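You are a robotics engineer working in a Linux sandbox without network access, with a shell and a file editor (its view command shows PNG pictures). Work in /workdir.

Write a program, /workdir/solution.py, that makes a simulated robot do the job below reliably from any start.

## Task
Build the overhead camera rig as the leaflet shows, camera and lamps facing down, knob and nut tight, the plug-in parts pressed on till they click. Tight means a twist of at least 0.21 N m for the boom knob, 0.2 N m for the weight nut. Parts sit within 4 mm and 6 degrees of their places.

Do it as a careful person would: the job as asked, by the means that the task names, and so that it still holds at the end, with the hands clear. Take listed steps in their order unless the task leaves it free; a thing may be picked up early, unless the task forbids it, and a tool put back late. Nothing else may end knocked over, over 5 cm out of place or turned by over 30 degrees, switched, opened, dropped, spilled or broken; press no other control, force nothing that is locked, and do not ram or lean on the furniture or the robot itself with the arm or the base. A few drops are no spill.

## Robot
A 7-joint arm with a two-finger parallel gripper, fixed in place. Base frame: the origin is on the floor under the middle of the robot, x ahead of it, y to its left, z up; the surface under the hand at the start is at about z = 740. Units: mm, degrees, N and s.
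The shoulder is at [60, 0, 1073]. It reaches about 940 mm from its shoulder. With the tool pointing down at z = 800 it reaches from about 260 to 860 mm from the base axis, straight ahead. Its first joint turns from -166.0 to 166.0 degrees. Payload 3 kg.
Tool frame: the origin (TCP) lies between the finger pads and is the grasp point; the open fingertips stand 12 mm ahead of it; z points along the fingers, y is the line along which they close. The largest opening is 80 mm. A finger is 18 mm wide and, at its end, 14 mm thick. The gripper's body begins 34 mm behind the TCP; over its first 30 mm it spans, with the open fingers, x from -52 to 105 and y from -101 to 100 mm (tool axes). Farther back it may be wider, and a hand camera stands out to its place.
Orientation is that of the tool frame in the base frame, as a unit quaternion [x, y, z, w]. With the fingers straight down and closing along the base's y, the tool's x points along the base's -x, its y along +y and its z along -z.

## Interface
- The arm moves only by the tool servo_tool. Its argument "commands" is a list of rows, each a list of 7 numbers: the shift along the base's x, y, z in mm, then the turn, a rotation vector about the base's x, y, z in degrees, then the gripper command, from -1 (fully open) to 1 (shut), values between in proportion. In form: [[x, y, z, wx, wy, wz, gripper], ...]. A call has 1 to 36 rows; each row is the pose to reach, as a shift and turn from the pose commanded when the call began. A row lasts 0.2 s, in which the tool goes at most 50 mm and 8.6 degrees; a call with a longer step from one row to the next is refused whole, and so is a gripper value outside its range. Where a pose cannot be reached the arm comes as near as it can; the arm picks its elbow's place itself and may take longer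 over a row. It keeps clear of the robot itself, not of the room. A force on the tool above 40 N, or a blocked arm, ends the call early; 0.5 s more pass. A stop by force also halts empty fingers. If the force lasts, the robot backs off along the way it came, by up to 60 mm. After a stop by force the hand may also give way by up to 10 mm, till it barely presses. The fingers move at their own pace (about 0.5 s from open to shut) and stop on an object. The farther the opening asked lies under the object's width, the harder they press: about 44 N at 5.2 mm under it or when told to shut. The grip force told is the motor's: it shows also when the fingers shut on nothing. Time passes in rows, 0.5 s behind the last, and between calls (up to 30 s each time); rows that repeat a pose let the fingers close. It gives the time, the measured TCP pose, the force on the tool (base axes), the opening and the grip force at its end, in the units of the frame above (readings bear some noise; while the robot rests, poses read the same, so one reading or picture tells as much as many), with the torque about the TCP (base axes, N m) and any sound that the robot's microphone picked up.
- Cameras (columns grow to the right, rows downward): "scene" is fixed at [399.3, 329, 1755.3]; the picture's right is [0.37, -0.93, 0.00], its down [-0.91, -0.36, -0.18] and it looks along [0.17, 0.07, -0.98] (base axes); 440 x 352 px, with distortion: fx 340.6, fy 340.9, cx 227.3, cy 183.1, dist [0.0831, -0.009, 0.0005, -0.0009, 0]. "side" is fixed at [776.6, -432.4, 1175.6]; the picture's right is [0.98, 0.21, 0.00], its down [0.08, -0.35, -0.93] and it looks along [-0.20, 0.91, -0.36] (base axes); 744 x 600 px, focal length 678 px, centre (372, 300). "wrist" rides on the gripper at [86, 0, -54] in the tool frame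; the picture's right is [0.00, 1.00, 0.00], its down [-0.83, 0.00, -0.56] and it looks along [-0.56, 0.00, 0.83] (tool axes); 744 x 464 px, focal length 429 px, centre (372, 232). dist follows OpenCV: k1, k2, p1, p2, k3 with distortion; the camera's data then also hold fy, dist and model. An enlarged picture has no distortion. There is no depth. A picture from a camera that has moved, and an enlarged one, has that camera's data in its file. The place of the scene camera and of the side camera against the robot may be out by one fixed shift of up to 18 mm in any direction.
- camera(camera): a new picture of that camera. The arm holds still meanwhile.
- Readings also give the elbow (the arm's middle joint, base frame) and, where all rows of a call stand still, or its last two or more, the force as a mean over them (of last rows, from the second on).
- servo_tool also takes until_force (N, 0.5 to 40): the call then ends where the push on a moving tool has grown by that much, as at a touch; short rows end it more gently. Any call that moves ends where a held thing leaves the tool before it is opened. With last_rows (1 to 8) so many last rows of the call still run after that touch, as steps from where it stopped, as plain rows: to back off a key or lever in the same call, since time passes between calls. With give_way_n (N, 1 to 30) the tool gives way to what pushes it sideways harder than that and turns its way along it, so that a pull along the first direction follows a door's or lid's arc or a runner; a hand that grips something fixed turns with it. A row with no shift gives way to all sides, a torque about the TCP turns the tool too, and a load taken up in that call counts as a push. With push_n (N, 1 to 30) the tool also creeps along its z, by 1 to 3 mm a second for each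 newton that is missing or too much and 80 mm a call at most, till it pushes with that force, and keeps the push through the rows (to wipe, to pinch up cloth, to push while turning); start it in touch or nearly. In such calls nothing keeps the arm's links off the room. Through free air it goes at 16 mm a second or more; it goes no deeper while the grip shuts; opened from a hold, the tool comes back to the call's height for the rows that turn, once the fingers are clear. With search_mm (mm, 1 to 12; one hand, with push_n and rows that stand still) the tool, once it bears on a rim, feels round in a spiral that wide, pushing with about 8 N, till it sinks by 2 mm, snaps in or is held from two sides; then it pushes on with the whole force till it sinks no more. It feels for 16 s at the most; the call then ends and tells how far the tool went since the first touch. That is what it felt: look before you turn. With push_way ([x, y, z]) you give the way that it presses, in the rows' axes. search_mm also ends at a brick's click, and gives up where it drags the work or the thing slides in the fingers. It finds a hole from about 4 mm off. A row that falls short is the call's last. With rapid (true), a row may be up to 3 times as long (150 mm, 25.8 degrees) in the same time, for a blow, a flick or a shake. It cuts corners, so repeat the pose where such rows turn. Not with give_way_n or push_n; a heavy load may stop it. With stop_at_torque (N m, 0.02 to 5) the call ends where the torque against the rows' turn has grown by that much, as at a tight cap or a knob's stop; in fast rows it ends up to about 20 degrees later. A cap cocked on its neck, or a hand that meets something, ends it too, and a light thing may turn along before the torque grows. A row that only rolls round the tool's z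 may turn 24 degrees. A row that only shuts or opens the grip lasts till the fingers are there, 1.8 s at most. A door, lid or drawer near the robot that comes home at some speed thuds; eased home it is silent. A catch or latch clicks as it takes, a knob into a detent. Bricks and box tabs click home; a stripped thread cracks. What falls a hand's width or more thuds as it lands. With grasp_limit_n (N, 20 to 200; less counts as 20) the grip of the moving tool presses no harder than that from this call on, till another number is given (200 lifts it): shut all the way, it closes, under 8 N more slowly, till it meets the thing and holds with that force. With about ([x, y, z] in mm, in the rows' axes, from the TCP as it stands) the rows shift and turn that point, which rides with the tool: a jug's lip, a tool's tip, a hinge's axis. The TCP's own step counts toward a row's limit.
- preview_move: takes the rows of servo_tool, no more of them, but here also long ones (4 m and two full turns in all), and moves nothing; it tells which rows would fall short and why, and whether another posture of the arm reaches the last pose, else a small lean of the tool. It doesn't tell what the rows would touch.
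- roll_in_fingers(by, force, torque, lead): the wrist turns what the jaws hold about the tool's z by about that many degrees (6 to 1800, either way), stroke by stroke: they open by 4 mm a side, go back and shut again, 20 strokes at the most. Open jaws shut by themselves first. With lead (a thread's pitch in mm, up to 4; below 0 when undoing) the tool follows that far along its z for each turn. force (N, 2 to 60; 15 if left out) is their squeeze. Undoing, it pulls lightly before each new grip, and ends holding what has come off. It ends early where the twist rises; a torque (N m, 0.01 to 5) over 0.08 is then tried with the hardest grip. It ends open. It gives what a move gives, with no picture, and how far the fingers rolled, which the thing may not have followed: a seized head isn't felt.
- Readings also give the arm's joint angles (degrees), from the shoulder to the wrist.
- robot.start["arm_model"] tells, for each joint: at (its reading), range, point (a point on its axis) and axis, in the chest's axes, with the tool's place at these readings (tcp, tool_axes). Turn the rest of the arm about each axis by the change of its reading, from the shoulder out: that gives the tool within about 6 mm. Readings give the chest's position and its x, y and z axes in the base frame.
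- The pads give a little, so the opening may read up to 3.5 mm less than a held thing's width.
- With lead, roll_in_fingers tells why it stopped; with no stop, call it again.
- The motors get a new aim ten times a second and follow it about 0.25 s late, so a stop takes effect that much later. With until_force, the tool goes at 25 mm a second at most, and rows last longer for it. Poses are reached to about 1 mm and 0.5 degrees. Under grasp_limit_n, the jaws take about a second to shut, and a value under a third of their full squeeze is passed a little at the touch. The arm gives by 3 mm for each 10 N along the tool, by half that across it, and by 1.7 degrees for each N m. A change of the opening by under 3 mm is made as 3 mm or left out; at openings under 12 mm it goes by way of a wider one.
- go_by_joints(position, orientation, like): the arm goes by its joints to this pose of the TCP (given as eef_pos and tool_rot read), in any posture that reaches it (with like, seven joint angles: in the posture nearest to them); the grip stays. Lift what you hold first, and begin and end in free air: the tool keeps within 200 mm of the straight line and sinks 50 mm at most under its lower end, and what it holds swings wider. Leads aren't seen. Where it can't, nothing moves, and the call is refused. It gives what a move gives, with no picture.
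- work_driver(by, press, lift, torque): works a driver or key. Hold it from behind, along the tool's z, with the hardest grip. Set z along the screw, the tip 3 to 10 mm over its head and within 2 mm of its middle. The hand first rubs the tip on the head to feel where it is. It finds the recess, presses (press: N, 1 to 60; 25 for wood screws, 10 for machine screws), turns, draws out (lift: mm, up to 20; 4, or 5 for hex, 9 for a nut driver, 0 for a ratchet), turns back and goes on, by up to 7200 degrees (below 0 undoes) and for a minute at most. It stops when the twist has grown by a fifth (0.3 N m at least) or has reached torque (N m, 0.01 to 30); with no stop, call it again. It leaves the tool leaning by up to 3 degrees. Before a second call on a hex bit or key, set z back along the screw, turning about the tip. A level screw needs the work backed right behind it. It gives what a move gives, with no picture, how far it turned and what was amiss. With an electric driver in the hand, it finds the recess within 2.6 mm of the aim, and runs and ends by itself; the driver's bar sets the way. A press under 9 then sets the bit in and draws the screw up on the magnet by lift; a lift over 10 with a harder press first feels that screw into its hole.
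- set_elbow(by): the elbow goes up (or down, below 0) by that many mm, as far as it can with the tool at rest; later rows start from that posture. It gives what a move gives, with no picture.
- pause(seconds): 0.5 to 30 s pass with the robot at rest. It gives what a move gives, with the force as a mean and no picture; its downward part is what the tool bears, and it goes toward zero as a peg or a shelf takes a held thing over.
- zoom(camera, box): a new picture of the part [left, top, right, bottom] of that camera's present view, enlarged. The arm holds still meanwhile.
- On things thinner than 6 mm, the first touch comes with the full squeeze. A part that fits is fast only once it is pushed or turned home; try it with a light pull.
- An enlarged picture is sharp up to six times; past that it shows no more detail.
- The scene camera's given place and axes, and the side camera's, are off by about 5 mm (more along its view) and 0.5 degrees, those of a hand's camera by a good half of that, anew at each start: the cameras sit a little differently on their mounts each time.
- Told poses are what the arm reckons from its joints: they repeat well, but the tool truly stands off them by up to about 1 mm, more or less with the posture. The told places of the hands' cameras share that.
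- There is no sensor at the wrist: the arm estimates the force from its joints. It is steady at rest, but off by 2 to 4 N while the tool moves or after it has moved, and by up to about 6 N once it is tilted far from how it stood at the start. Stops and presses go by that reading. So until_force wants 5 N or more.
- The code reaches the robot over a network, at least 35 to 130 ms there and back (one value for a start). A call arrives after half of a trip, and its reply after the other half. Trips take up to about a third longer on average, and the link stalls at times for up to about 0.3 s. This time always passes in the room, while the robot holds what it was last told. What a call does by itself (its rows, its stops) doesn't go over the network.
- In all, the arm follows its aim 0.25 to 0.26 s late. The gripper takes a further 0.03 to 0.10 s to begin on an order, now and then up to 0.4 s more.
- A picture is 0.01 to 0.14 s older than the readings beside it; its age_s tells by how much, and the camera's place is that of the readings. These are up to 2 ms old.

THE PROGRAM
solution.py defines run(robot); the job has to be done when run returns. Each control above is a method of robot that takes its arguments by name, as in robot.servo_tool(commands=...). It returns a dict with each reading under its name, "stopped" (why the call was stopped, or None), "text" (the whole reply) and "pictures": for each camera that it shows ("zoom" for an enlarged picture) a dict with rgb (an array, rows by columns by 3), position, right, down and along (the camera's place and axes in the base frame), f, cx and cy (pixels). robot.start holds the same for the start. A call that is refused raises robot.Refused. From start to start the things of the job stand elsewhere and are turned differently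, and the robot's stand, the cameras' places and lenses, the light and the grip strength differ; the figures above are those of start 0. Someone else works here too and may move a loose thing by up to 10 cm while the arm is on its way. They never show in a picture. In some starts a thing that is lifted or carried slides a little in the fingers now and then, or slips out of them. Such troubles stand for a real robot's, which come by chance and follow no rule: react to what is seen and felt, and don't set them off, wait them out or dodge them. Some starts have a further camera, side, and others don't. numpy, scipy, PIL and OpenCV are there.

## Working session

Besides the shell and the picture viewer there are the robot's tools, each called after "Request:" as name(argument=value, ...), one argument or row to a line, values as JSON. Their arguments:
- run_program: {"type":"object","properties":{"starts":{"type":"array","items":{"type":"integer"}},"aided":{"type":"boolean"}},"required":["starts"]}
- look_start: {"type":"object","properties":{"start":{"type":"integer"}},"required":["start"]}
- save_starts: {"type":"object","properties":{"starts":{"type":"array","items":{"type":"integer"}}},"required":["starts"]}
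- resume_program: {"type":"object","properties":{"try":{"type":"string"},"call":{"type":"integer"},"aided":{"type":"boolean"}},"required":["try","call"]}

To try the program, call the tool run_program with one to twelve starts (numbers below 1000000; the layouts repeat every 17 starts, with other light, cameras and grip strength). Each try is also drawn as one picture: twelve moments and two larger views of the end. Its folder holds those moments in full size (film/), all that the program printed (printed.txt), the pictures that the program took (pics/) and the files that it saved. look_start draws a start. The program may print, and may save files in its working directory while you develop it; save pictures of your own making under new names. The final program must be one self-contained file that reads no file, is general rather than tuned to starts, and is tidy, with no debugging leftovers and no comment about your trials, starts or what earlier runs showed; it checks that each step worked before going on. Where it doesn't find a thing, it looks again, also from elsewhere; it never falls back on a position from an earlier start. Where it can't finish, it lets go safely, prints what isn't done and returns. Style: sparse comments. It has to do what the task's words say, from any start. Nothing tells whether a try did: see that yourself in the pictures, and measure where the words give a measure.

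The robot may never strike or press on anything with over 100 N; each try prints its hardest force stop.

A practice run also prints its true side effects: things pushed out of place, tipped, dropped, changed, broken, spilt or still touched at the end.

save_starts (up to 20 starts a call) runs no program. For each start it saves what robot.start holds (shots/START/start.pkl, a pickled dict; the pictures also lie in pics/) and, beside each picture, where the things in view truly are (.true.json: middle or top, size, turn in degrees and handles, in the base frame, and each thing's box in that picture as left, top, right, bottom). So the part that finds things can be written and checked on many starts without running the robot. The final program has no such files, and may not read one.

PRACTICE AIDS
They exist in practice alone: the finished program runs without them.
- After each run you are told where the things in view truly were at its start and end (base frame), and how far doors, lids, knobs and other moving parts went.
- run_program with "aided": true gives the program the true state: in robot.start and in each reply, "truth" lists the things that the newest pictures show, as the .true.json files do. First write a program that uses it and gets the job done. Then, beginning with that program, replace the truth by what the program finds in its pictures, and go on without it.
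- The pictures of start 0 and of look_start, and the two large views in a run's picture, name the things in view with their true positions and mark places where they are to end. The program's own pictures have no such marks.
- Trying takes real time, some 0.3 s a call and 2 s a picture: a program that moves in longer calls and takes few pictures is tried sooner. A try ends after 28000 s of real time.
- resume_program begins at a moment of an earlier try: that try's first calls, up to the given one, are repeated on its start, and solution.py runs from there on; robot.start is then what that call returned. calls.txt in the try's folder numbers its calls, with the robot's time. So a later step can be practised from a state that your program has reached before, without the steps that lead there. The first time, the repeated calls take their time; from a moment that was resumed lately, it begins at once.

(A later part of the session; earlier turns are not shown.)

```bash
cd /workdir && sed -n 961,1400p solution.py
```

```text
        rim[::3, ::3] = self.clutter[::3, ::3]
        P = self.cells(rim)
        clutter = [np.c_[P + height * Z, np.zeros(len(P))] for height in (12, 32)]
        return Room(things, self.bulk + clutter, [[0, 0, 1, -self.height], *self.walls, *planes])

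    def spots(self):
        """A grid of places on the bare table, and a function that tells how far the table is bare round a place."""
        bare = cv2.morphologyEx(self.bare.astype(np.uint8), cv2.MORPH_CLOSE, np.ones((4, 4))) & ~self.clutter
        far = cv2.distanceTransform(bare.astype(np.uint8), cv2.DIST_L2, 5) * self.CELL
        lattice = np.zeros_like(self.bare)
        lattice[::4, ::4] = True
        return self.cells(lattice & (far > 30)), lambda P: far[self.cell(P)]


def calibrated(mount, base, views, table, doubt):
    """The camera's pose on the hand that brings the sightings of the base together."""
    rows, misses = [np.diag(1 / np.array([2, 2, 2, 0.25, 0.25, 0.25, 20, 20, doubt]))], [np.zeros(9)]
    misses[0][8] = (table - base[2, 3]) / doubt
    middle = apply(base, 20 * Z)
    for view in views:
        D, score = fit([(BASE.shape, base)], [view], (5, 5, 5, 0.01, 0.01, 2), sigmas=(4, 2, 1, 0.6))
        if score > 0.4 and view.sees(apply(base, BASE.shape.corners)).mean() > 0.9:
            R, ray = view.tool[:3, :3], middle - view.eye
            weight = (np.eye(3) - 0.6 * np.outer(unit(ray), unit(ray))) * 600 / np.linalg.norm(ray)
            rows.append(weight @ np.c_[-R, np.radians(np.cross(ray, R.T).T), np.eye(3)])
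            misses.append(weight @ (apply(D, middle) - middle))
    x = np.linalg.lstsq(np.vstack(rows), np.concatenate(misses), rcond=None)[0]
    return nudged(mount, x[:6], mount[:3, 3])


RANDOM = np.random.default_rng(0)


def grid(spans, step, most):
    lines = [np.linspace(lo, hi, min(most, int((hi - lo) / step) // 2 * 2 + 1)) for lo, hi in spans]
    return np.array(list(itertools.product(*lines)))


@functools.cache
def holds(kind):
    """The tool's poses in a part's frame that grip it, with their widths, costs and a number for each bearing."""
    found = []
    for rank, (axis, width, *spans) in enumerate(kind.grips):
        plane, y = np.delete(np.eye(3), axis, axis=0), np.eye(3)[axis]
        origin = y * kind.shape.middle
        face = grid(spans, 1, 31) @ plane + origin
        tcps = grid([(lo - 10.5, hi + 10.5) for lo, hi in spans], 1.4, 25) @ plane + origin
        for angle, flip in itertools.product(np.radians(np.arange(0, 360, 15)), (1, -1)):
            z = np.array([np.cos(angle), np.sin(angle)]) @ plane
            R = np.c_[np.cross(flip * y, z), flip * y, z]
            u, w = ((face @ way) - (tcps @ way)[:, None] for way in (R[:, 0], z))
            touch = (np.abs(u) < 8.5) & (w > -8.5) & (w < 11.5)
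            share = touch / (touch.sum(axis=1, keepdims=True) + 1e-9)
            mean_u, mean_w = (share * u).sum(axis=1), (share * w).sum(axis=1)
            length = np.sqrt(12 * np.abs((share * (u ** 2 + w ** 2)).sum(axis=1) - mean_u ** 2 - mean_w ** 2))
            own = kind.shape.cloud[::3] @ R - (tcps @ R)[:, None]
            fouls = np.any((own[..., 2] < -31) & (np.abs(own[..., 0]) < 25), axis=1)
            cost = 30 / (length + 0.1) + np.abs(mean_u) / 3 + np.abs(mean_w) / 8 + 1.5 * (rank > 0)
            cost += np.linalg.norm(tcps[:, :2], axis=1) / (1 if kind.soft else 12) + 3 * (R[2] @ unit(EYE) > 0.9)
            bearing = len(found) and found[-1][3] + 1
            found += [(pose(tcps[i], R), width, cost[i], bearing) for i in np.flatnonzero((length > 5.5) & ~fouls)]
    return [np.array(column) for column in zip(*found)]


def lean_cost(degrees):
    return degrees / 25 + (degrees / 45) ** 3


@dataclasses.dataclass
class Stance:
    """How the hand stands at a part: back leads the open hand away, lift the loaded one."""

    T: np.ndarray
    load: Load
    opening: float
    back: np.ndarray
    lift: float
    q: np.ndarray
    cost: float

    @property
    def tool(self):
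        return self.T @ self.load.hold


class Stand:
    """The poses that a part may have at one end of a move, among other things; a seat has a lead.

    whim adds chance to the costs, so that a move that failed is planned otherwise the next time.
    """

    def __init__(self, chain, bench, kind, poses, others, lead=None, whim=0):
        self.chain, self.bench, self.kind, self.lead, self.whim = chain, bench, kind, lead, whim
        self.poses = np.array([T @ S for T in poses for S in kind.alike()])
        self.room = bench.room(others)

    def rough_costs(self):
        """For each pose and hold the cost of the hand's lean; infinite where the hand is too low."""
        H, widths = holds(self.kind)[:2]
        floors, index = np.unique(self.poses[:, 2].round(3), axis=0, return_inverse=True)
        costs = []
        for floor in floors - (0, 0, 0, self.bench.height):
            planes = floor @ H
            leaning = lean(-planes[:, :3])
            ok = (leaning < 78) & (planes[:, 3] > 13)
            ok[ok] = hand(int(widths.max()) + 8).above(planes[ok]) > -0.05
            costs.append(np.where(ok, lean_cost(leaning), np.inf))
        costs = np.array(costs, np.float32)[index.ravel()]
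        if self.lead:
            costs[:, np.linalg.norm(H[:, :2, 3], axis=1) > 110] = np.inf
            costs[:, Hull(finger_boxes(40), self.kind.skirt).above(H[:, 2]) < -0.05] = np.inf
            if self.kind.joint == "screw":
                costs[:, (H[:, 2, 2] > -0.99) | (np.linalg.norm(H[:, :2, 3], axis=1) > 0.1)] = np.inf
        return costs

    def stance(self, T, load):
        """The stance for one pose and hold, or None."""
        tool = T @ load.hold
        free = ((q, s) for q, s in self.chain.postures(tool) if self.room.spare_round(self.chain.forward(q)[1]) > 2)
        q, strain = next(free, (None, None))
        if q is None:
            return None
        if self.lead and self.kind.joint == "screw":
            if min(self.room.spare(hand(int(load.width) + 8), tool @ S) for S in self.kind.alike(30)) < -2:
                return None
        own = apply(inv(load.hold), self.kind.shape.cloud)

        def spare(shift, opening, held=None):
            moved = shifted(tool, shift)
            there, strain = self.chain.posture(moved, q, 5)
            if strain > 14 or np.abs(there - q).max() > 40:
                return -1
            return self.room.spare_for(moved, self.chain.forward(there)[1], opening, held)

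        def leaves(shift, opening):
            return spare(shift, opening) >= 0 and hand(opening).spare(own - shift @ tool[:3, :3]) > -0.5

        lift = (self.lead or 12) + 8
        if spare(lift * Z, load.width, load) < 0:
            if self.lead or min(spare(lift * Z, load.width), spare(50 * Z, load.width, load)) < 0:
                return None
            lift = 50
        for clear in (4,) if self.lead else (7, 4):
            opening = int(min(load.width + 2 * clear, 80))
            room = spare(0 * Z, opening)
            for back in (-tool[:3, 2], Z) if room > -0.05 else ():
                if all(leaves(far * back, opening) for far in (60, 30, 12, 0)):
                    cost = strain / 2 + lean_cost(lean(-tool[:3, 2])) + 2 * max(1 - room / 6, 0)
                    return Stance(T, load, opening, 60 * back, lift, q, cost + (clear < 7 and not self.lead))
        return None

    def best(self, load):
        """The cheapest stance for a hold, or None."""
        tools, hull = self.poses @ load.hold, hand(int(min(load.width + 8, 80)))
        easy = np.full(len(tools), np.inf)
        for i, tool in enumerate(tools):
            low = hull.above(tool[2] - (0, 0, 0, self.bench.height)) < -0.05
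            if tool[2, 2] < -0.15 and not low and self.room.spare(hull, tool) > -0.05:
                easy[i] = self.chain.posture(tool)[1] / 2 + lean_cost(lean(-tool[:3, 2]))
        chance, best, best_cost = self.whim * RANDOM.random(len(tools)), None, np.inf
        for i in np.argsort(easy + chance):
            if easy[i] + chance[i] >= best_cost - 0.3:
                break
            stance = self.stance(self.poses[i], load)
            if stance and stance.cost + chance[i] < best_cost:
                best, best_cost = stance, stance.cost + chance[i]
        return best


def transfer(*stands, patience=12):
    """The cheapest stances, one at each stand, that share a hold; None if there are none."""
    kind = stands[0].kind
    H, widths, costs, bearings = holds(kind)
    costs = costs + stands[0].whim * RANDOM.random(bearings.max() + 1)[bearings]
    least = costs + sum(stand.rough_costs().min(axis=0) for stand in stands)
    tried, best, best_cost = {}, None, np.inf
    for i in np.argsort(least):
        if least[i] >= best_cost - 0.5 or (best and patience < 2):
            break
        alike = tried.setdefault(bearings[i], [])
        if len(alike) > 2 or any(np.linalg.norm(H[i, :3, 3] - p) < 4 for p in alike):
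            continue
        alike.append(H[i, :3, 3])
        patience -= bool(best)
        stances = []
        for stand in stands:
            stances.append(stand.best(Load(kind, H[i], widths[i])))
            if not stances[-1]:
                break
        else:
            cost = costs[i] + sum(stance.cost for stance in stances)
            if cost < best_cost:
                best, best_cost = stances, cost
    return best


def roomy_sites(bench, shoulder, things):
    """Poses for the rig's base, the best first: well on the table and out of the arm's way to the things."""
    P, inland = bench.spots()
    P = P[(inland(P) > 90) & (np.abs(np.linalg.norm((P - shoulder)[:, :2], axis=1) - 550) < 150)]
    cloud = np.vstack([apply(T, shape.corners) for shape, T in things])[:, :2]
    lanes = cKDTree(np.vstack([cloud + far * unit(shoulder[:2] - cloud) for far in range(0, 250, 40)]))
    P = P[cKDTree(cloud).query(P[:, :2])[0] > 100]
    yaws = np.radians(np.arange(0, 360, 15))
    outline = np.array([[0, 0, 0], [-90, 0, 0], [70, 0, 0], [145, 70, 0], [145, -70, 0]])
    F = P[:, None, None] + outline @ spins(Z, yaws).transpose(0, 2, 1)
    reach = np.abs(np.linalg.norm((F - shoulder)[..., :2], axis=-1) - 550).max(axis=2)
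    mark = lanes.query(F[..., :2])[0].clip(0, 150).mean(axis=2) + inland(F).min(axis=2).clip(0, 160)
    mark = mark - (reach - 140).clip(0) - 0.1 * np.linalg.norm(P[:, :2] - cloud.mean(axis=0), axis=1)[:, None]
    sites = []
    while len(sites) < 5 and mark.max(initial=-np.inf) > -np.inf:
        i, k = np.unravel_index(mark.argmax(), mark.shape)
        sites.append(pose(P[i], spins(Z, yaws[k])))
        mark[np.ix_(np.linalg.norm(P - P[i], axis=1) < 100, np.cos(yaws - yaws[k]) > 0)] = -np.inf
    return sites


def parking_spots(bench, shoulder, things, kind, near):
    """A few free places on the table that are easy to reach."""
    P, inland = bench.spots()
    cloud = np.vstack([apply(T, shape.cloud) for shape, T in things])
    radius = min(kind.shape.radius, 60)
    room = cKDTree(cloud[:, :2]).query(P[:, :2])[0] - radius
    high = cKDTree(np.vstack([cloud[cloud[:, 2] > bench.height + 70, :2], shoulder[:2]])).query(P[:, :2])[0]
    reach = np.abs(np.linalg.norm((P - shoulder)[:, :2], axis=1) - 540)
    mark = room.clip(0, 90) + high.clip(0, 200) / 2 + inland(P).clip(0, 150) / 2 - (reach - 60).clip(0)
    mark -= 0.1 * np.linalg.norm(P - near, axis=1)
    mark[(room < 20) | (inland(P) < radius + 30)] = -np.inf
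    spots = []
    while len(spots) < 4 and mark.max(initial=-np.inf) > -np.inf:
        spots.append(P[mark.argmax()])
        mark[np.linalg.norm(P - spots[-1], axis=1) < 90] = -np.inf
    return spots


def waypoints(chain, ends, trail):
    """Sets of postures that may lie on a way between two others, the plainest first."""
    near = list(trail)
    for q in ends:
        T = chain.forward(q)[0]
        inward = unit((chain.shoulder - T[:3, 3]) * (1, 1, 0))
        high, aside = max(chain.shoulder[2] + 90 - T[2, 3], 20) * Z, np.cross(inward, Z)
        ways = [50 * Z, 120 * Z, high, -70 * T[:3, 2], -160 * T[:3, 2], 70 * inward + 50 * Z, 120 * inward + high,
                60 * aside + 50 * Z, -60 * aside + 50 * Z]
        home = pose(chain.shoulder + 100 * Z - 430 * inward, np.c_[inward, aside, -Z])
        options = [chain.posture(shifted(T, way), q, 8) for way in ways] + [chain.posture(home)]
        near += [there for there, strain in options if strain < 14]
    yield near
    for _ in range(3):
        about = [q + RANDOM.normal(0, 5, 7) * RANDOM.uniform(0.3, 3) - (0, 5, 0, 0, 0, 0, 0) for q in ends * 25]
        high = ends[0] + RANDOM.random((20, 7)) * (ends[1] - ends[0])
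        high[:, 1] -= RANDOM.uniform(10, 45, 20)
        near = near + [q for q in (*about, *high) if chain.strain(q) < 14]
        yield near


def find_way(chain, room, ends, opening, load, trail):
    """Postures between which the arm can swing to a goal, each with the speed that the room there allows."""
    tools, speeds = [chain.forward(q)[0] for q in ends], {}
    given = np.array([min(12, room.spare_for(*chain.forward(q), opening, load)) - 1 for q in ends])

    def speed(a, b, length):
        n, pace = int(length + np.abs(a - b).max()) // 12 + 2, 1.0
        for s in (1, 0, *RANDOM.permutation(np.arange(1, n)) / n):
            T, balls = chain.forward(a + s * (b - a))
            far = np.array([sum(gap(T, end)) for end in tools])
            spare = room.spare_for(T, balls, opening, load)
            near_self = np.linalg.norm((T[:3, 3] - chain.shoulder)[:2]) < 250
            if near_self or T[2, 2] > -0.1 or spare < min(8, *(given + 0.08 * (far - 250).clip(0))):
                return 0
            pace = pace if spare > min(11, *(given + 0.15 * far)) else 0.3
        return pace

    usable = functools.cache(lambda *q: speed(np.array(q), np.array(q), 0))
    for points in waypoints(chain, ends, trail):
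        nodes = np.array(ends + [q for q in points if usable(*q)])
        spots = np.array([chain.forward(q)[0][:3, 3] for q in nodes])
        lengths = np.linalg.norm(spots - spots[:, None], axis=2) + np.abs(nodes - nodes[:, None]).max(axis=2)
        while len(speeds) < 1500:
            costs = lengths + 90
            for leg, pace in speeds.items():
                costs[leg] = costs[leg] / pace ** 2 if pace else np.inf
            far, before = dijkstra(costs, indices=1, return_predecessors=True)
            if far[0] == np.inf:
                break
            way = [0]
            while way[-1] != 1:
                way.append(before[way[-1]])
            legs = list(zip(way, way[1:]))
            new = [leg for leg in legs if leg not in speeds]
            if not new:
                return [(nodes[leg[1]], speeds[leg]) for leg in legs]
            for a, b in {new[0], new[-1]}:
                speeds[a, b] = speeds[b, a] = speed(nodes[a], nodes[b], lengths[a, b])
    return []


class Part:
    """A place in the rig, and the pose of the thing that is meant for it (None while unknown)."""

    def __init__(self, kind, parent=None, at=(0, 0, 0), lead=0):
        self.kind, self.parent, self.at, self.lead = kind, parent, at, lead
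        self.T, self.last, self.fast = None, None, kind.joint == "loose"
        self.built = self.perched = self.stuck = self.missing = self.blocked = False

    def lose(self, near):
        self.T, self.last = None, near.copy()
        self.built = self.perched = self.stuck = False

    @property
    def item(self):
        return self.kind.shape, self.T

    @property
    def seat(self):
        return self.parent.T @ pose(self.at)


def parts_list():
    """The parts in the leaflet's order; the lead is how far each slides into its seat."""
    base = Part(BASE)
    thick = Part(THICK, base, (0, 0, 20), 21)
    thin = Part(THIN, thick, (0, 0, 85), 19)
    boom = Part(BOOM, thin, (0, 0, 79.8), 32)
    camera = Part(CAMERA, boom, (135, 0, -8.1), 23)
    microphone = Part(MICROPHONE, boom, (62, 0, 13.6), 11)
    return [
        base, thick, thin, boom, Part(KNOB, thin, (0, 0, 99.6), 13),
        *(Part(WEIGHT, boom, (-70, 0, 13.6 + 10 * k), 42 - 10 * k) for k in range(3)),
        Part(NUT, boom, (-70, 0, 43.6), 12), camera, Part(BATTERY, camera, (0, 0, 38), 5),
        *(Part(LAMP, boom, (135, side * 62, -2.2), 14) for side in (1, -1)),
        microphone, Part(WINDSHIELD, microphone, (0, 0, 30), 18)]


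def assembled(parts, site):
    """The parts' poses in the finished rig."""
    poses = {parts[0]: site}
    for part in parts[1:]:
        poses[part] = poses[part.parent] @ pose(part.at)
    return poses


def effort(chain, bench, parts, site, limit):
    """How much work it is to build at a site, up to a limit, and the parts that would be out of reach there."""
    now, blocked, total = {part: part.T for part in parts}, [], 0
    for part, seat in assembled(parts, site).items():
        T, now[part] = now[part], None
        if part.parent and total < limit:
            others = [(p.kind.shape, U) for p, U in now.items() if U is not None]
            source = [] if T is None else [Stand(chain, bench, part.kind, [T], others)]
            target = Stand(chain, bench, part.kind, [seat], others, part.lead)
            stances = transfer(*source, target, patience=1)
            if stances:
                total += sum(stance.cost for stance in stances) / 8
            elif not transfer(target, patience=1):
                total += 100
            elif transfer(*source, patience=1):
                total += 3
            else:
                present = [p.item for p in parts if p.T is not None and p is not part]
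                total += 3 if transfer(Stand(chain, bench, part.kind, [T], present), patience=1) else 10
                blocked.append(part)
        now[part] = seat
    return total, blocked


TABLE = 740.0
# The share of a model's edges that the pictures must bear out.
AGREE = 0.42
# Turn from the middle, distance and outward lean of the hand for looking over the table.
NEAR_ROW, FAR_ROW = [(-18, 400, -12), (18, 400, -12)], [(20, 520, 5), (0, 520, 5), (-20, 520, 5)]
FURTHER_ROWS = [[(-42, 500, 0), (-40, 380, -20), (0, 370, -28)], [(40, 380, -20), (42, 500, 0), (8, 620, -15)]]


class Scout:
    """Moves the arm about and keeps track of where things are."""

    def __init__(self, robot):
        self.arm, self.parts = Arm(robot), parts_list()
        self.chain, self.base = self.arm.chain, self.parts[0]
        self.charted, self.trail, self.mirages = False, [], []
        scene = camera_of(robot.start["pictures"]["scene"])
        self.bench = Bench(TABLE, scene[:3, 3] + scene[:3, 2] * (TABLE - scene[2, 3]) / scene[2, 2])

    def things(self, *without):
        return [part.item for part in self.parts if part.T is not None and part not in without]

    def rig(self, *without):
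        return [part.item for part in self.parts if part.built and part not in without]

    def bearing(self, point):
        return np.degrees(np.arctan2(*(point - self.chain.shoulder)[1::-1]))

    def room(self):
        headroom = [] if self.charted else [[0, 0, 1, -self.bench.height - 125]]
        return self.bench.room(self.things(), headroom)

    def look(self):
        view = self.arm.look()
        if self.arm.load:
            view.blinds.append((self.arm.load.kind.shape, view.tool @ inv(self.arm.load.hold)))
        return view

    def travel(self, tool, like=None):
        """Go through free air to a pose, or close to it."""
        arm = self.arm
        goal, strain = self.chain.posture(tool, like, 5)
        way = strain < 20 and find_way(self.chain, self.room(), [arm.q, goal], arm.opening, arm.load, self.trail)
        if not way:
            raise NoWay("there is no free way for the arm")
        self.trail = [arm.q, *(q for q, _ in way)]
        for start, (end, speed) in zip(self.trail, way):
            steps = np.linspace(start, end, int(np.abs(end - start)[:3].max()) // 45 + 2)
            for leg in zip(steps, steps[1:]):
                arm.swing(*leg, speed)
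        if max(gap(arm.tool, tool)) > 1.5:
            arm.line(tool)

    def look_from(self, tools, like=None):
        """Views from those of the poses that the arm gets to."""
        views = []
        for tool in tools:
            try:
                self.travel(tool, like)
            except NoWay:
                continue
            views.append(self.look())
        return views

    def overlook(self, stations, middle):
        tools = []
        if not self.arm.load:
            self.arm.open(0)
        for swing, far, outward in stations:
            R = turn(Z, self.bearing(middle) + swing)
            height = 410 + (self.arm.load.kind.shape.radius if self.arm.load else 0)
            spot = np.r_[self.chain.shoulder[:2], self.bench.height + height] + far * R[:, 0]
            tools.append(pose(spot, R @ turn(Y, -outward) @ DOWN))
        return self.look_from(tools)
```

```bash
cd /workdir && sed -n 1401,1820p solution.py
```

```text
    def circle(self, point, angles, distances=(230, 290, 360)):
        """Views of a point from several sides, each given by a turn and an outward lean of the hand."""
        room, tools = self.room(), []
        for swing, outward in angles:
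            for share, far in itertools.product((1, 0.6), distances):
                R = turn(Z, self.bearing(point) + swing * share) @ turn(Y, -outward) @ DOWN
                tool = pose(point - R @ apply(self.arm.mount, far * Z), R)
                q, strain = self.chain.posture(tool)
                if strain < 8 and room.spare_for(*self.chain.forward(q), self.arm.opening, self.arm.load) > 12:
                    tools.append(tool)
                    break
        return self.look_from(tools)

    def identify(self, kind, views, tumbled=False):
        """Give the parts of a kind whose places are unknown the best sightings in the views."""
        bench, wanted = self.bench, [part for part in self.parts if part.kind is kind and part.T is None]
        others, rests, found = self.things() + bench.boards, kind.rests if tumbled else kind.rests[:1], []
        for k, rest in enumerate(rests if wanted else ()):
            rest = shifted(rest, bench.height * Z)
            seen = sight(kind, [rest], views, others, bench.centre, len(wanted) + (6 if tumbled else 2))
            if tumbled and self.base.T is not None:
                around = [item for item in others if item[0] is not BASE.shape]
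                raised = sight(kind, [shifted(rest, 20 * Z)], views, around, bench.centre, 3, "black")
                seen += [(m, T) for m, T in raised if gap(T @ pose(kind.shape.middle), self.base.T)[0] < 75]
            found += [(mark - 0.03 * (k > 0) - self.doubt(apply(T, kind.shape.middle)), T) for mark, T in seen]
        for mark, T in sorted(found, key=lambda f: -f[0]):
            inner = kind.shape.middle + 0.35 * (kind.shape.cloud - kind.shape.middle)
            taken = any(shape.depth(apply(inv(U) @ T, inner)).max() > 0 for shape, U in self.things())
            if wanted and mark > (0.32 if tumbled else 0.38) and not taken:
                part = wanted.pop(0)
                part.T, part.missing = T, False

    def doubt(self, spot):
        """What speaks against a sighting: the table was never bare there, or a close look found nothing."""
        refuted = any(np.linalg.norm(spot - mirage) < 20 for mirage in self.mirages)
        return 0.2 * refuted + 0.15 * (self.charted and not self.bench.bare[self.bench.cell(spot)])

    def survey(self):
        """Find the leaflet and the parts, and learn how the camera sits on the hand."""
        arm, bench, views, leaflet = self.arm, self.bench, [], None
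        arm.line(shifted(arm.tool, max(bench.height + 410 - arm.tool[2, 3], 0) * Z), 40)
        for stations in (NEAR_ROW + FAR_ROW, *FURTHER_ROWS):
            views += self.overlook(stations, bench.centre)
            if not bench.boards and (leaflet := find_leaflet(views[2:], bench.height)):
                bench.add_leaflet(*leaflet)
            self.base.T = self.sight_base(views)
            if leaflet and self.base.T is not None:
                break
        else:
            raise Trouble("the leaflet or the base is not to be seen")
        close = self.circle(apply(self.base.T, 20 * Z), [(-75, -10), (0, -30), (0, 8), (75, -10)])
        self.calibrate(views, close, 2.0)
        for kind in (BOOM, THICK, CAMERA, KNOB, BATTERY, WINDSHIELD, WEIGHT, LAMP, NUT, MICROPHONE, THIN):
            self.identify(kind, views)
        bench.chart(views, self.things())
        for part in self.parts:
            if part.T is None and not part.missing:
                with contextlib.suppress(Trouble):
                    self.search(part)
        self.charted, rise = True, 0
        with contextlib.suppress(Trouble):
            rise = self.touch_table() - bench.height
        bench.height += rise
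        for part in self.parts:
            part.T = None if part.T is None else shifted(part.T, rise * Z)
        self.calibrate(views, close, 0.3)

    def calibrate(self, views, close, doubt):
        for _ in range(3):
            self.base.T = polish(BASE, self.base.T, close or views, [], (3, 1.5, 0.7), range(0, 90, 10))[1]
            self.arm.mount = calibrated(self.arm.mount, self.base.T, views + close, self.bench.height, doubt)
            for view in views + close:
                view.remount(self.arm.mount)

    def touch_table(self):
        """The table's height as the fingertips feel it."""
        arm = self.arm
        for spot in parking_spots(self.bench, self.chain.shoulder, self.things(), CAMERA, self.base.T[:3, 3]):
            tool = pose(spot + 12 * Z, turn(Z, self.bearing(spot)) @ DOWN)
            q = self.chain.posture(tool)[0]
            if q is not None and self.room().spare_for(shifted(tool, 8 * Z), self.chain.forward(q)[1], 0) > 5:
                self.travel(shifted(tool, 25 * Z))
                arm.line(shifted(tool, 7 * Z), 5)
                arm.line(shifted(tool, -8 * Z), 0.6, until_force=6)
                height, touched = arm.tool[2, 3] - 12, arm.stopped
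                arm.line(shifted(tool, 40 * Z))
                if touched and abs(height - self.bench.height) < 5:
                    return height
        return self.bench.height

    def search(self, part):
        """Look round a part's last place, then over the whole table, till it is seen."""
        views = []
        for stations in (None, NEAR_ROW + FAR_ROW, *FURTHER_ROWS):
            if stations:
                views += self.overlook(stations, self.bench.centre)
            elif part.last is not None:
                spot = np.r_[part.last[:2], self.bench.height]
                views += self.circle(spot, [(-60, -5), (0, -25), (60, -5)], (330, 400, 470))
            if views:
                if self.base.built and self.track(views, 16) < AGREE and stations:
                    self.find_rig(views)
                self.refresh(views)
                self.spot(views)
            if part.T is not None:
                return
        for other in self.parts:
            other.missing = other.T is None

    def spot(self, views):
        """Pick out the lost parts in the views, and check each sighting from close by."""
        for _ in range(3):
            lost = [part for part in self.parts if part.T is None]
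            for kind in dict.fromkeys(part.kind for part in lost):
                self.identify(kind, views, tumbled=True)
            if all([self.study(part) for part in lost if part.T is not None]):
                return

    def study(self, part):
        """See from close by how a part lies that may have tumbled; False if it isn't there."""
        shape, near = part.kind.shape, 110 + 1.5 * part.kind.shape.radius
        middle = apply(part.T, shape.middle)
        views = self.circle(middle, [(-65, 5), (0, 5), (65, 5)], near + np.r_[0, 50, 120, 200])
        if len(views) > 1 and part is not self.base:
            T, edge = attitude(part.kind, part.T, views, self.things(part))
            height = apply(T, shape.corners)[:, 2].min() - self.bench.height
            part.T = shifted(T, -height * Z * (height < 2))
            if edge < 0.33:
                self.mirages.append(middle)
                part.lose(middle)
                return False
        self.bench.claim(*part.item)
        return True

    def sight_base(self, views):
        """The base's pose on the table, or None; with the camera's place in doubt it may seem higher or lower."""
        bench, others = self.bench, [p.item for p in self.parts[1:] if p.T is not None and not p.built]
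        rests = [shifted(BASE.rests[0], (bench.height + rise) * Z) for rise in (0, -6, 6)]
        found = sight(BASE, rests, views, others + bench.boards, bench.centre, 3)
        mark, T = max(found, key=lambda f: f[0], default=(0, None))
        return shifted(T, (bench.height - T[2, 3]) * Z) if mark > 0.3 else None

    def find_rig(self, views):
        """Find the base anew, and with it all that is built on it."""
        if (T := self.sight_base(views)) is not None:
            self.shift_rig(nearest_alike(BASE, T, self.base.T) @ inv(self.base.T))
            self.bench.claim(*self.base.item)
        self.track(views, 40)

    def confirm_rig(self, views):
        if self.track(views) < AGREE + 0.1 and self.track(views, 16) < AGREE:
            self.find_rig(self.overlook(NEAR_ROW + FAR_ROW, self.bench.centre))
            raise Trouble("the rig is not where it was")

    def shift_rig(self, D):
        for part in self.parts:
            if part.built or part.perched:
                part.T = D @ part.T

    def refresh(self, views, *without):
        """Forget the places of loose parts that should show in the views and don't."""
        for part in self.parts:
            if part.T is not None and not (part.built or part.perched) and part not in without:
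                others, kind = self.things(part), part.kind
                shown = [v for v in views if v.sees(apply(part.T, kind.shape.corners), others).mean() > 0.85]
                if shown:
                    edge, T = polish(kind, part.T, shown, others, (2, 1))
                    paint = match(kind, T, uncovered(shown, others))
                    if edge * np.sqrt(paint) < 0.27 and edge < 0.7:
                        part.lose(part.T[:3, 3])

    def track(self, views, doubt=0):
        """Fit the rig, which may have turned by some degrees, to the views; gives the share of edges that agree."""
        fits = []
        for angle in range(-doubt, doubt + 1, 8) if self.rig() else ():
            start = nudged(np.eye(4), np.r_[0, 0, 0, 0, 0, angle], self.base.T[:3, 3])
            sigmas = (6, 3, 1.5, 0.8) if doubt else (2.5, 1.2, 0.6)
            D, score = fit([(s, start @ T) for s, T in self.rig()], views, (3, 3, 0.5, 0.05, 0.05, 2), (), sigmas)
            fits.append((score - abs(angle) / 1000, D @ start))
        score, D = max(fits, key=lambda f: f[0], default=(0, None))
        if score > AGREE:
            self.shift_rig(D)
        return score

    def examine(self, part, views):
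        """Fit a part that is not built in to close views."""
        kind, others = part.kind, self.things(part)
        if part.perched:
            D, edge = fit([part.item], views, (2, 2, 2, 3, 3, 4), others, (2, 1, 0.5))
            T = D @ part.T
        else:
            lying = abs(part.T[2, 2]) < 0.7
            turns = [0] + [-10, 10] * bool(lying or kind.symmetry) + [180] * bool(lying and kind.shape.size[2] > 45)
            edge, T = polish(kind, part.T, views, others, (3, 1.5, 0.7, 0.4), turns)
        paint = match(kind, T, uncovered(views, others))
        if edge < (0.3 if paint > 0.3 else 0.6):
            part.lose(part.T[:3, 3])
            raise Trouble(f"the {kind.name} is not where it was")
        part.T = nearest_alike(kind, T, part.T)

    def gauge(self, views):
        """Measure how the held part sits in the fingers."""
        load = self.arm.load
        views = [view.at(np.eye(4)) for view in views]
        for view in views:
            del view.blinds[1:]
        shape, about = load.kind.shape, (np.zeros(3), 250)
        T = np.diag([1, min((self.arm.opening + 1) / shape.size[1], 1) if load.kind.soft else 1, 1, 1]) @ inv(load.hold)
        D, firm = fit([(shape, T)], views, (0.8, 0.4, 0.3, 0.3, 0.8, 0.6), (), (1, 0.5, 0.3), within=about)
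        down = unit(-self.arm.tool[2, :3] * (1, 0, 1))
        best, axes = (firm + 0.06, D), np.c_[np.cross(Y, down), Y, down]
        for slide, swing in ((0, 0), (4, 0), (8, 0), (14, 0), (2, -9), (2, 9)):
            start = nudged(np.eye(4), np.r_[slide * down, 0, swing, 0], np.zeros(3))
            slack = (0.5, 0.3, 2, 0.5, 1, 1) if load.kind.soft else (3, 0.5, 3, 0.5, 6, 1)
            D, score = fit([(shape, start @ T)], views, slack, (), (2, 1, 0.5, 0.3), axes, about)
            best = max(best, (score, D @ start), key=lambda b: b[0])
        if best[0] > AGREE + 0.08:
            load.hold = load.hold @ inv(best[1])
        elif best[0] < AGREE - 0.06 and not load.kind.soft:
            load.astray = True
            raise Trouble(f"the {load.kind.name} has turned in the fingers")

    def lookouts(self, view, tool, q, point, target):
        """Two poses near the given one, turned the same, from which a target's edges near a point show well."""
        side, room, options = unit(tool[:3, 1] * (1, 1, 0)), self.room(), []
        for ahead, aside, up in itertools.product((-35, 0, 35), (-50, -25, 0, 25, 50), (8, 35)):
            T = shifted(tool, ahead * np.cross(side, Z) + aside * side + up * Z)
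            there, strain = self.chain.posture(T, q, 5)
            if strain < 12 and room.spare_for(*self.chain.forward(there), self.arm.opening, self.arm.load) > 3:
                moved = view.at(T)
                P = moved.edges(*target.item, self.rig(target))[0]
                shown = np.exp(-np.sum((P - point) ** 2, axis=1) / 35 ** 2).sum()
                options.append((shown / np.linalg.norm(moved.eye - point), unit(moved.eye - point), T))
        if not options:
            return [tool]
        first = max(options, key=lambda o: o[0])
        second = max(options, key=lambda o: o[0] * min(np.linalg.norm(o[1] - first[1]), 0.45))
        return sorted((first[2], second[2]), key=lambda T: gap(T, self.arm.tool)[0])


PITCH, TWIST, THREAD, SQUASH = 1.25, 0.38, 7.5, 12


class Handler(Scout):
    """Picks parts up and puts them down."""

    def __init__(self, robot):
        super().__init__(robot)
        self.site, self.carried, self.way_out, self.whim = None, None, Z, 0

    def future(self):
        """The parts that are yet to come on the rig, at their places."""
        poses = assembled(self.parts, self.base.T if self.base.built else self.site)
        return [(part.kind.shape, T) for part, T in poses.items() if not part.built]

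    def stand(self, part, poses, lead=None, more=()):
        return Stand(self.chain, self.bench, part.kind, poses, [*self.things(part), *more], lead, self.whim)

    def creep(self, tool, step=4.0):
        """A slow straight move that gives up at a touch."""
        for _ in range(3):
            self.arm.line(tool, step, until_force=7)
            if not self.arm.stopped:
                return self.arm.reach(tool, step)
        if gap(self.arm.tool, tool)[0] > 1.5:
            raise Trouble("the hand met something")

    def take(self, part, stance):
        """Grip and lift a part; False if things turn out to lie otherwise than planned for."""
        arm, planned, known = self.arm, part.T, len(self.things())
        self.way_out = Z
        self.travel(shifted(stance.tool, stance.back), stance.q)
        arm.open(stance.opening)
        views = [self.look()]
        self.examine(part, views)
        self.refresh(views, part)
        far, angle = gap(*(T @ pose(part.kind.shape.middle) for T in (planned, part.T)))
        if far > 4 or angle > 6 or len(self.things()) < known:
            return False
        self.way_out = unit(stance.back)
        self.creep(shifted(part.T @ inv(planned) @ stance.tool, stance.back * 0.5))
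        self.examine(part, views + [self.look()])
        self.creep(part.T @ inv(planned) @ stance.tool)
        arm.open(stance.load.width - SQUASH if part.kind.soft else 0)
        if arm.squeeze < 2 or abs(arm.opening + 0.5 - stance.load.width) > 4 + SQUASH * part.kind.soft:
            arm.open(stance.opening)
            raise Trouble(f"the fingers missed the {part.kind.name}")
        arm.load, self.carried, perched = dataclasses.replace(stance.load, width=arm.opening), part, part.perched
        part.lose(arm.tool[:3, 3])
        self.gauge([self.look()])
        if perched:
            arm.line(shifted(arm.tool, part.lead * Z), 3, until_force=12)
            if arm.stopped:
                part.perched = part.stuck = True
                self.let_go(part, stance)
                raise Trouble(f"the {part.kind.name} is stuck")
        self.way_out = Z
        arm.line(shifted(arm.tool, stance.lift * Z), 8)
        return True

    def press(self, goal, force, idle, slant=0 * Z):
        """Go down till the hand bears with a force or there is a click; gives the height left above the goal."""
        arm, touch = self.arm, np.inf
        for _ in range(30):
            felt, left = arm.force - idle, arm.tool[2, 3] - goal[2, 3]
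            if "snap" in arm.sounds or felt[2] > force or left < -4:
                break
            if felt[2] < 4 and 1.5 < left < touch - 3:
                arm.line(shifted(arm.tool, -(left + 0.5) * Z), 1.2, until_force=6)
                touch = arm.tool[2, 3] - goal[2, 3]
            else:
                side = (felt - felt[2] * slant)[:2]
                arm.shift((*(side - side.clip(-3, 3)) * 0.12, -np.clip((force - felt[2]) / 3, 0.8, 2)))
        return arm.tool[2, 3] - goal[2, 3]

    def ease(self, idle):
        """Give way till the hand barely bears on anything."""
        for _ in range(4):
            felt = self.arm.force - idle
            if np.linalg.norm(felt) > 5:
                self.arm.shift(felt * (0.12, 0.12, 0.35))

    def let_go(self, part, stance):
        arm = self.arm
        part.T, self.way_out = arm.tool @ inv(arm.load.hold), unit(stance.back)
        arm.open(stance.opening)
        arm.line(shifted(arm.tool, stance.back), 10)

    def set_down(self, part, stance):
        """Put the held part on the table."""
        arm = self.arm
        self.travel(shifted(stance.T @ arm.load.hold, (stance.lift + 10) * Z), stance.q)
        self.gauge([self.look()])
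        goal = stance.T @ arm.load.hold
        arm.reach(shifted(goal, 12 * Z), 6)
        idle, arm.sounds = arm.force, ""
        if self.press(goal, 5 + 20 * (part is self.base), idle) > 8:
            raise Trouble(f"the {part.kind.name} does not get down on the table")
        self.let_go(part, stance)
        part.T, part.blocked = stance.T, False
        self.bench.claim(*part.item)
        if part.T[2, 2] > 0.99 or part.kind.as_laid_out(part.T):
            self.examine(part, [self.look()])
        else:
            part.lose(apply(part.T, part.kind.shape.middle))

    def parking(self, part, rest, spot):
        """The stand for a part at a free spot; a lying one points across the arm, which can then lean along it."""
        heading = np.arctan2(rest[1, 2], rest[0, 2])
        if abs(rest[2, 2]) < 0.99:
            yaws = np.radians(self.bearing(spot) + np.array([90, -90, 60, -60, 120, -120])) - heading
        else:
            yaws = np.radians(np.arange(0, 360 / part.kind.symmetry, 30) if part.kind.symmetry else [0])
        poses = [placed(shifted(rest, self.bench.height * Z), (*spot[:2], yaw)) for yaw in yaws]
        inland = self.bench.spots()[1]
        near = cKDTree(np.vstack([apply(T, shape.cloud)[:, :2] for shape, T in self.things(part)]))
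        clouds = (apply(T, part.kind.shape.cloud) for T in poses)
        poses = [T for T, P in zip(poses, clouds) if inland(P).min() > 15 and near.query(P[:, :2])[0].min() > 12]
        return poses and self.stand(part, poses, more=[] if part.kind in (BASE, BOOM) else self.future())

    def parkings(self, part, rests, near):
        """Stands for a part at free spots, the best first."""
        spots = parking_spots(self.bench, self.chain.shoulder, self.things(part) + self.future(), part.kind, near)
        return filter(None, (self.parking(part, rest, spot) for rest, spot in itertools.product(rests, spots)))

    def plan_aside(self, part, patience=1):
        """Stances that set a part down where it is easier to take, more upright if that can be done."""
        source, kind, rests = self.stand(part, [part.T]), part.kind, []
        for rest in sorted(kind.rests, key=lambda r: -r[2, 2]):
            gain = rest[2, 2] - part.T[2, 2]
            rests += [rest] if gain > -0.5 else []
            rests += kind.teeters(rest) if gain > 0.5 and not kind.as_laid_out(part.T) else []
        stands = self.parkings(part, rests, part.T[:3, 3]) if transfer(source, patience=1) else ()
        return next(filter(None, (transfer(source, stand, patience=patience) for stand in stands)), None)

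    def move(self, part, stances):
        """Carry out a planned move over the table; False if there is no plan."""
        if stances and self.take(part, stances[0]):
            self.set_down(part, stances[1])
        return bool(stances)

    def unload(self):
        """Put the held part down at a free spot, in one of its ways of resting if that can be done."""
        arm, part = self.arm, self.carried
        for stand in () if arm.load.astray else self.parkings(part, part.kind.rests, arm.tool[:3, 3]):
            if stance := stand.best(arm.load):
                return self.set_down(part, stance)
        for spot in parking_spots(self.bench, self.chain.shoulder, self.things(), part.kind, arm.tool[:3, 3]):
            with contextlib.suppress(NoWay):
                R = turn(Z, self.bearing(spot) - self.bearing(arm.tool[:3, 3])) @ arm.tool[:3, :3]
                self.travel(pose(spot + (2 * part.kind.shape.radius + 60) * Z, R))
                return self.lay_down()
        raise Trouble(f"there is no place to put the {part.kind.name} down")

    def lay_down(self):
        """Lower the held part till it bears on something, and leave it there."""
        arm = self.arm
        arm.line(shifted(arm.tool, (self.bench.height - arm.tool[2, 3]) * Z), 3, until_force=6)
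        arm.open(arm.opening + 14)
        self.carried.lose(arm.tool[:3, 3])
        arm.line(shifted(arm.tool, -80 * arm.tool[:3, 2]), 10)

    @contextlib.contextmanager
    def supposing(self, poses):
        """Plan as if parts had other poses, or none."""
        real = {part: part.T for part in poses}
        for part, T in poses.items():
            part.T = T
        yield
        for part, T in real.items():
            part.T = T

    def stroke(self, group, push):
        """Where the shut fingertips start to push things along, with the posture there; None if there's no room."""
        foot, way = group[0], unit(push)
        own, side = apply(foot.T, foot.kind.shape.cloud[::2]), np.cross(Z, way)
        before, after, span = self.room(), self.bench.room(self.things(*group)), np.ptp(own @ side)
        leans = itertools.product((0, 15, -15, 23, -23, 35, -35, 45, -45), (0, 20, -20, 40, -40))
        leans = sorted(leans, key=lambda pair: np.hypot(*pair))[:-8]
        offsets = (0, 0.22 * span, -0.22 * span) if span > 80 and not foot.built else (0,)
```

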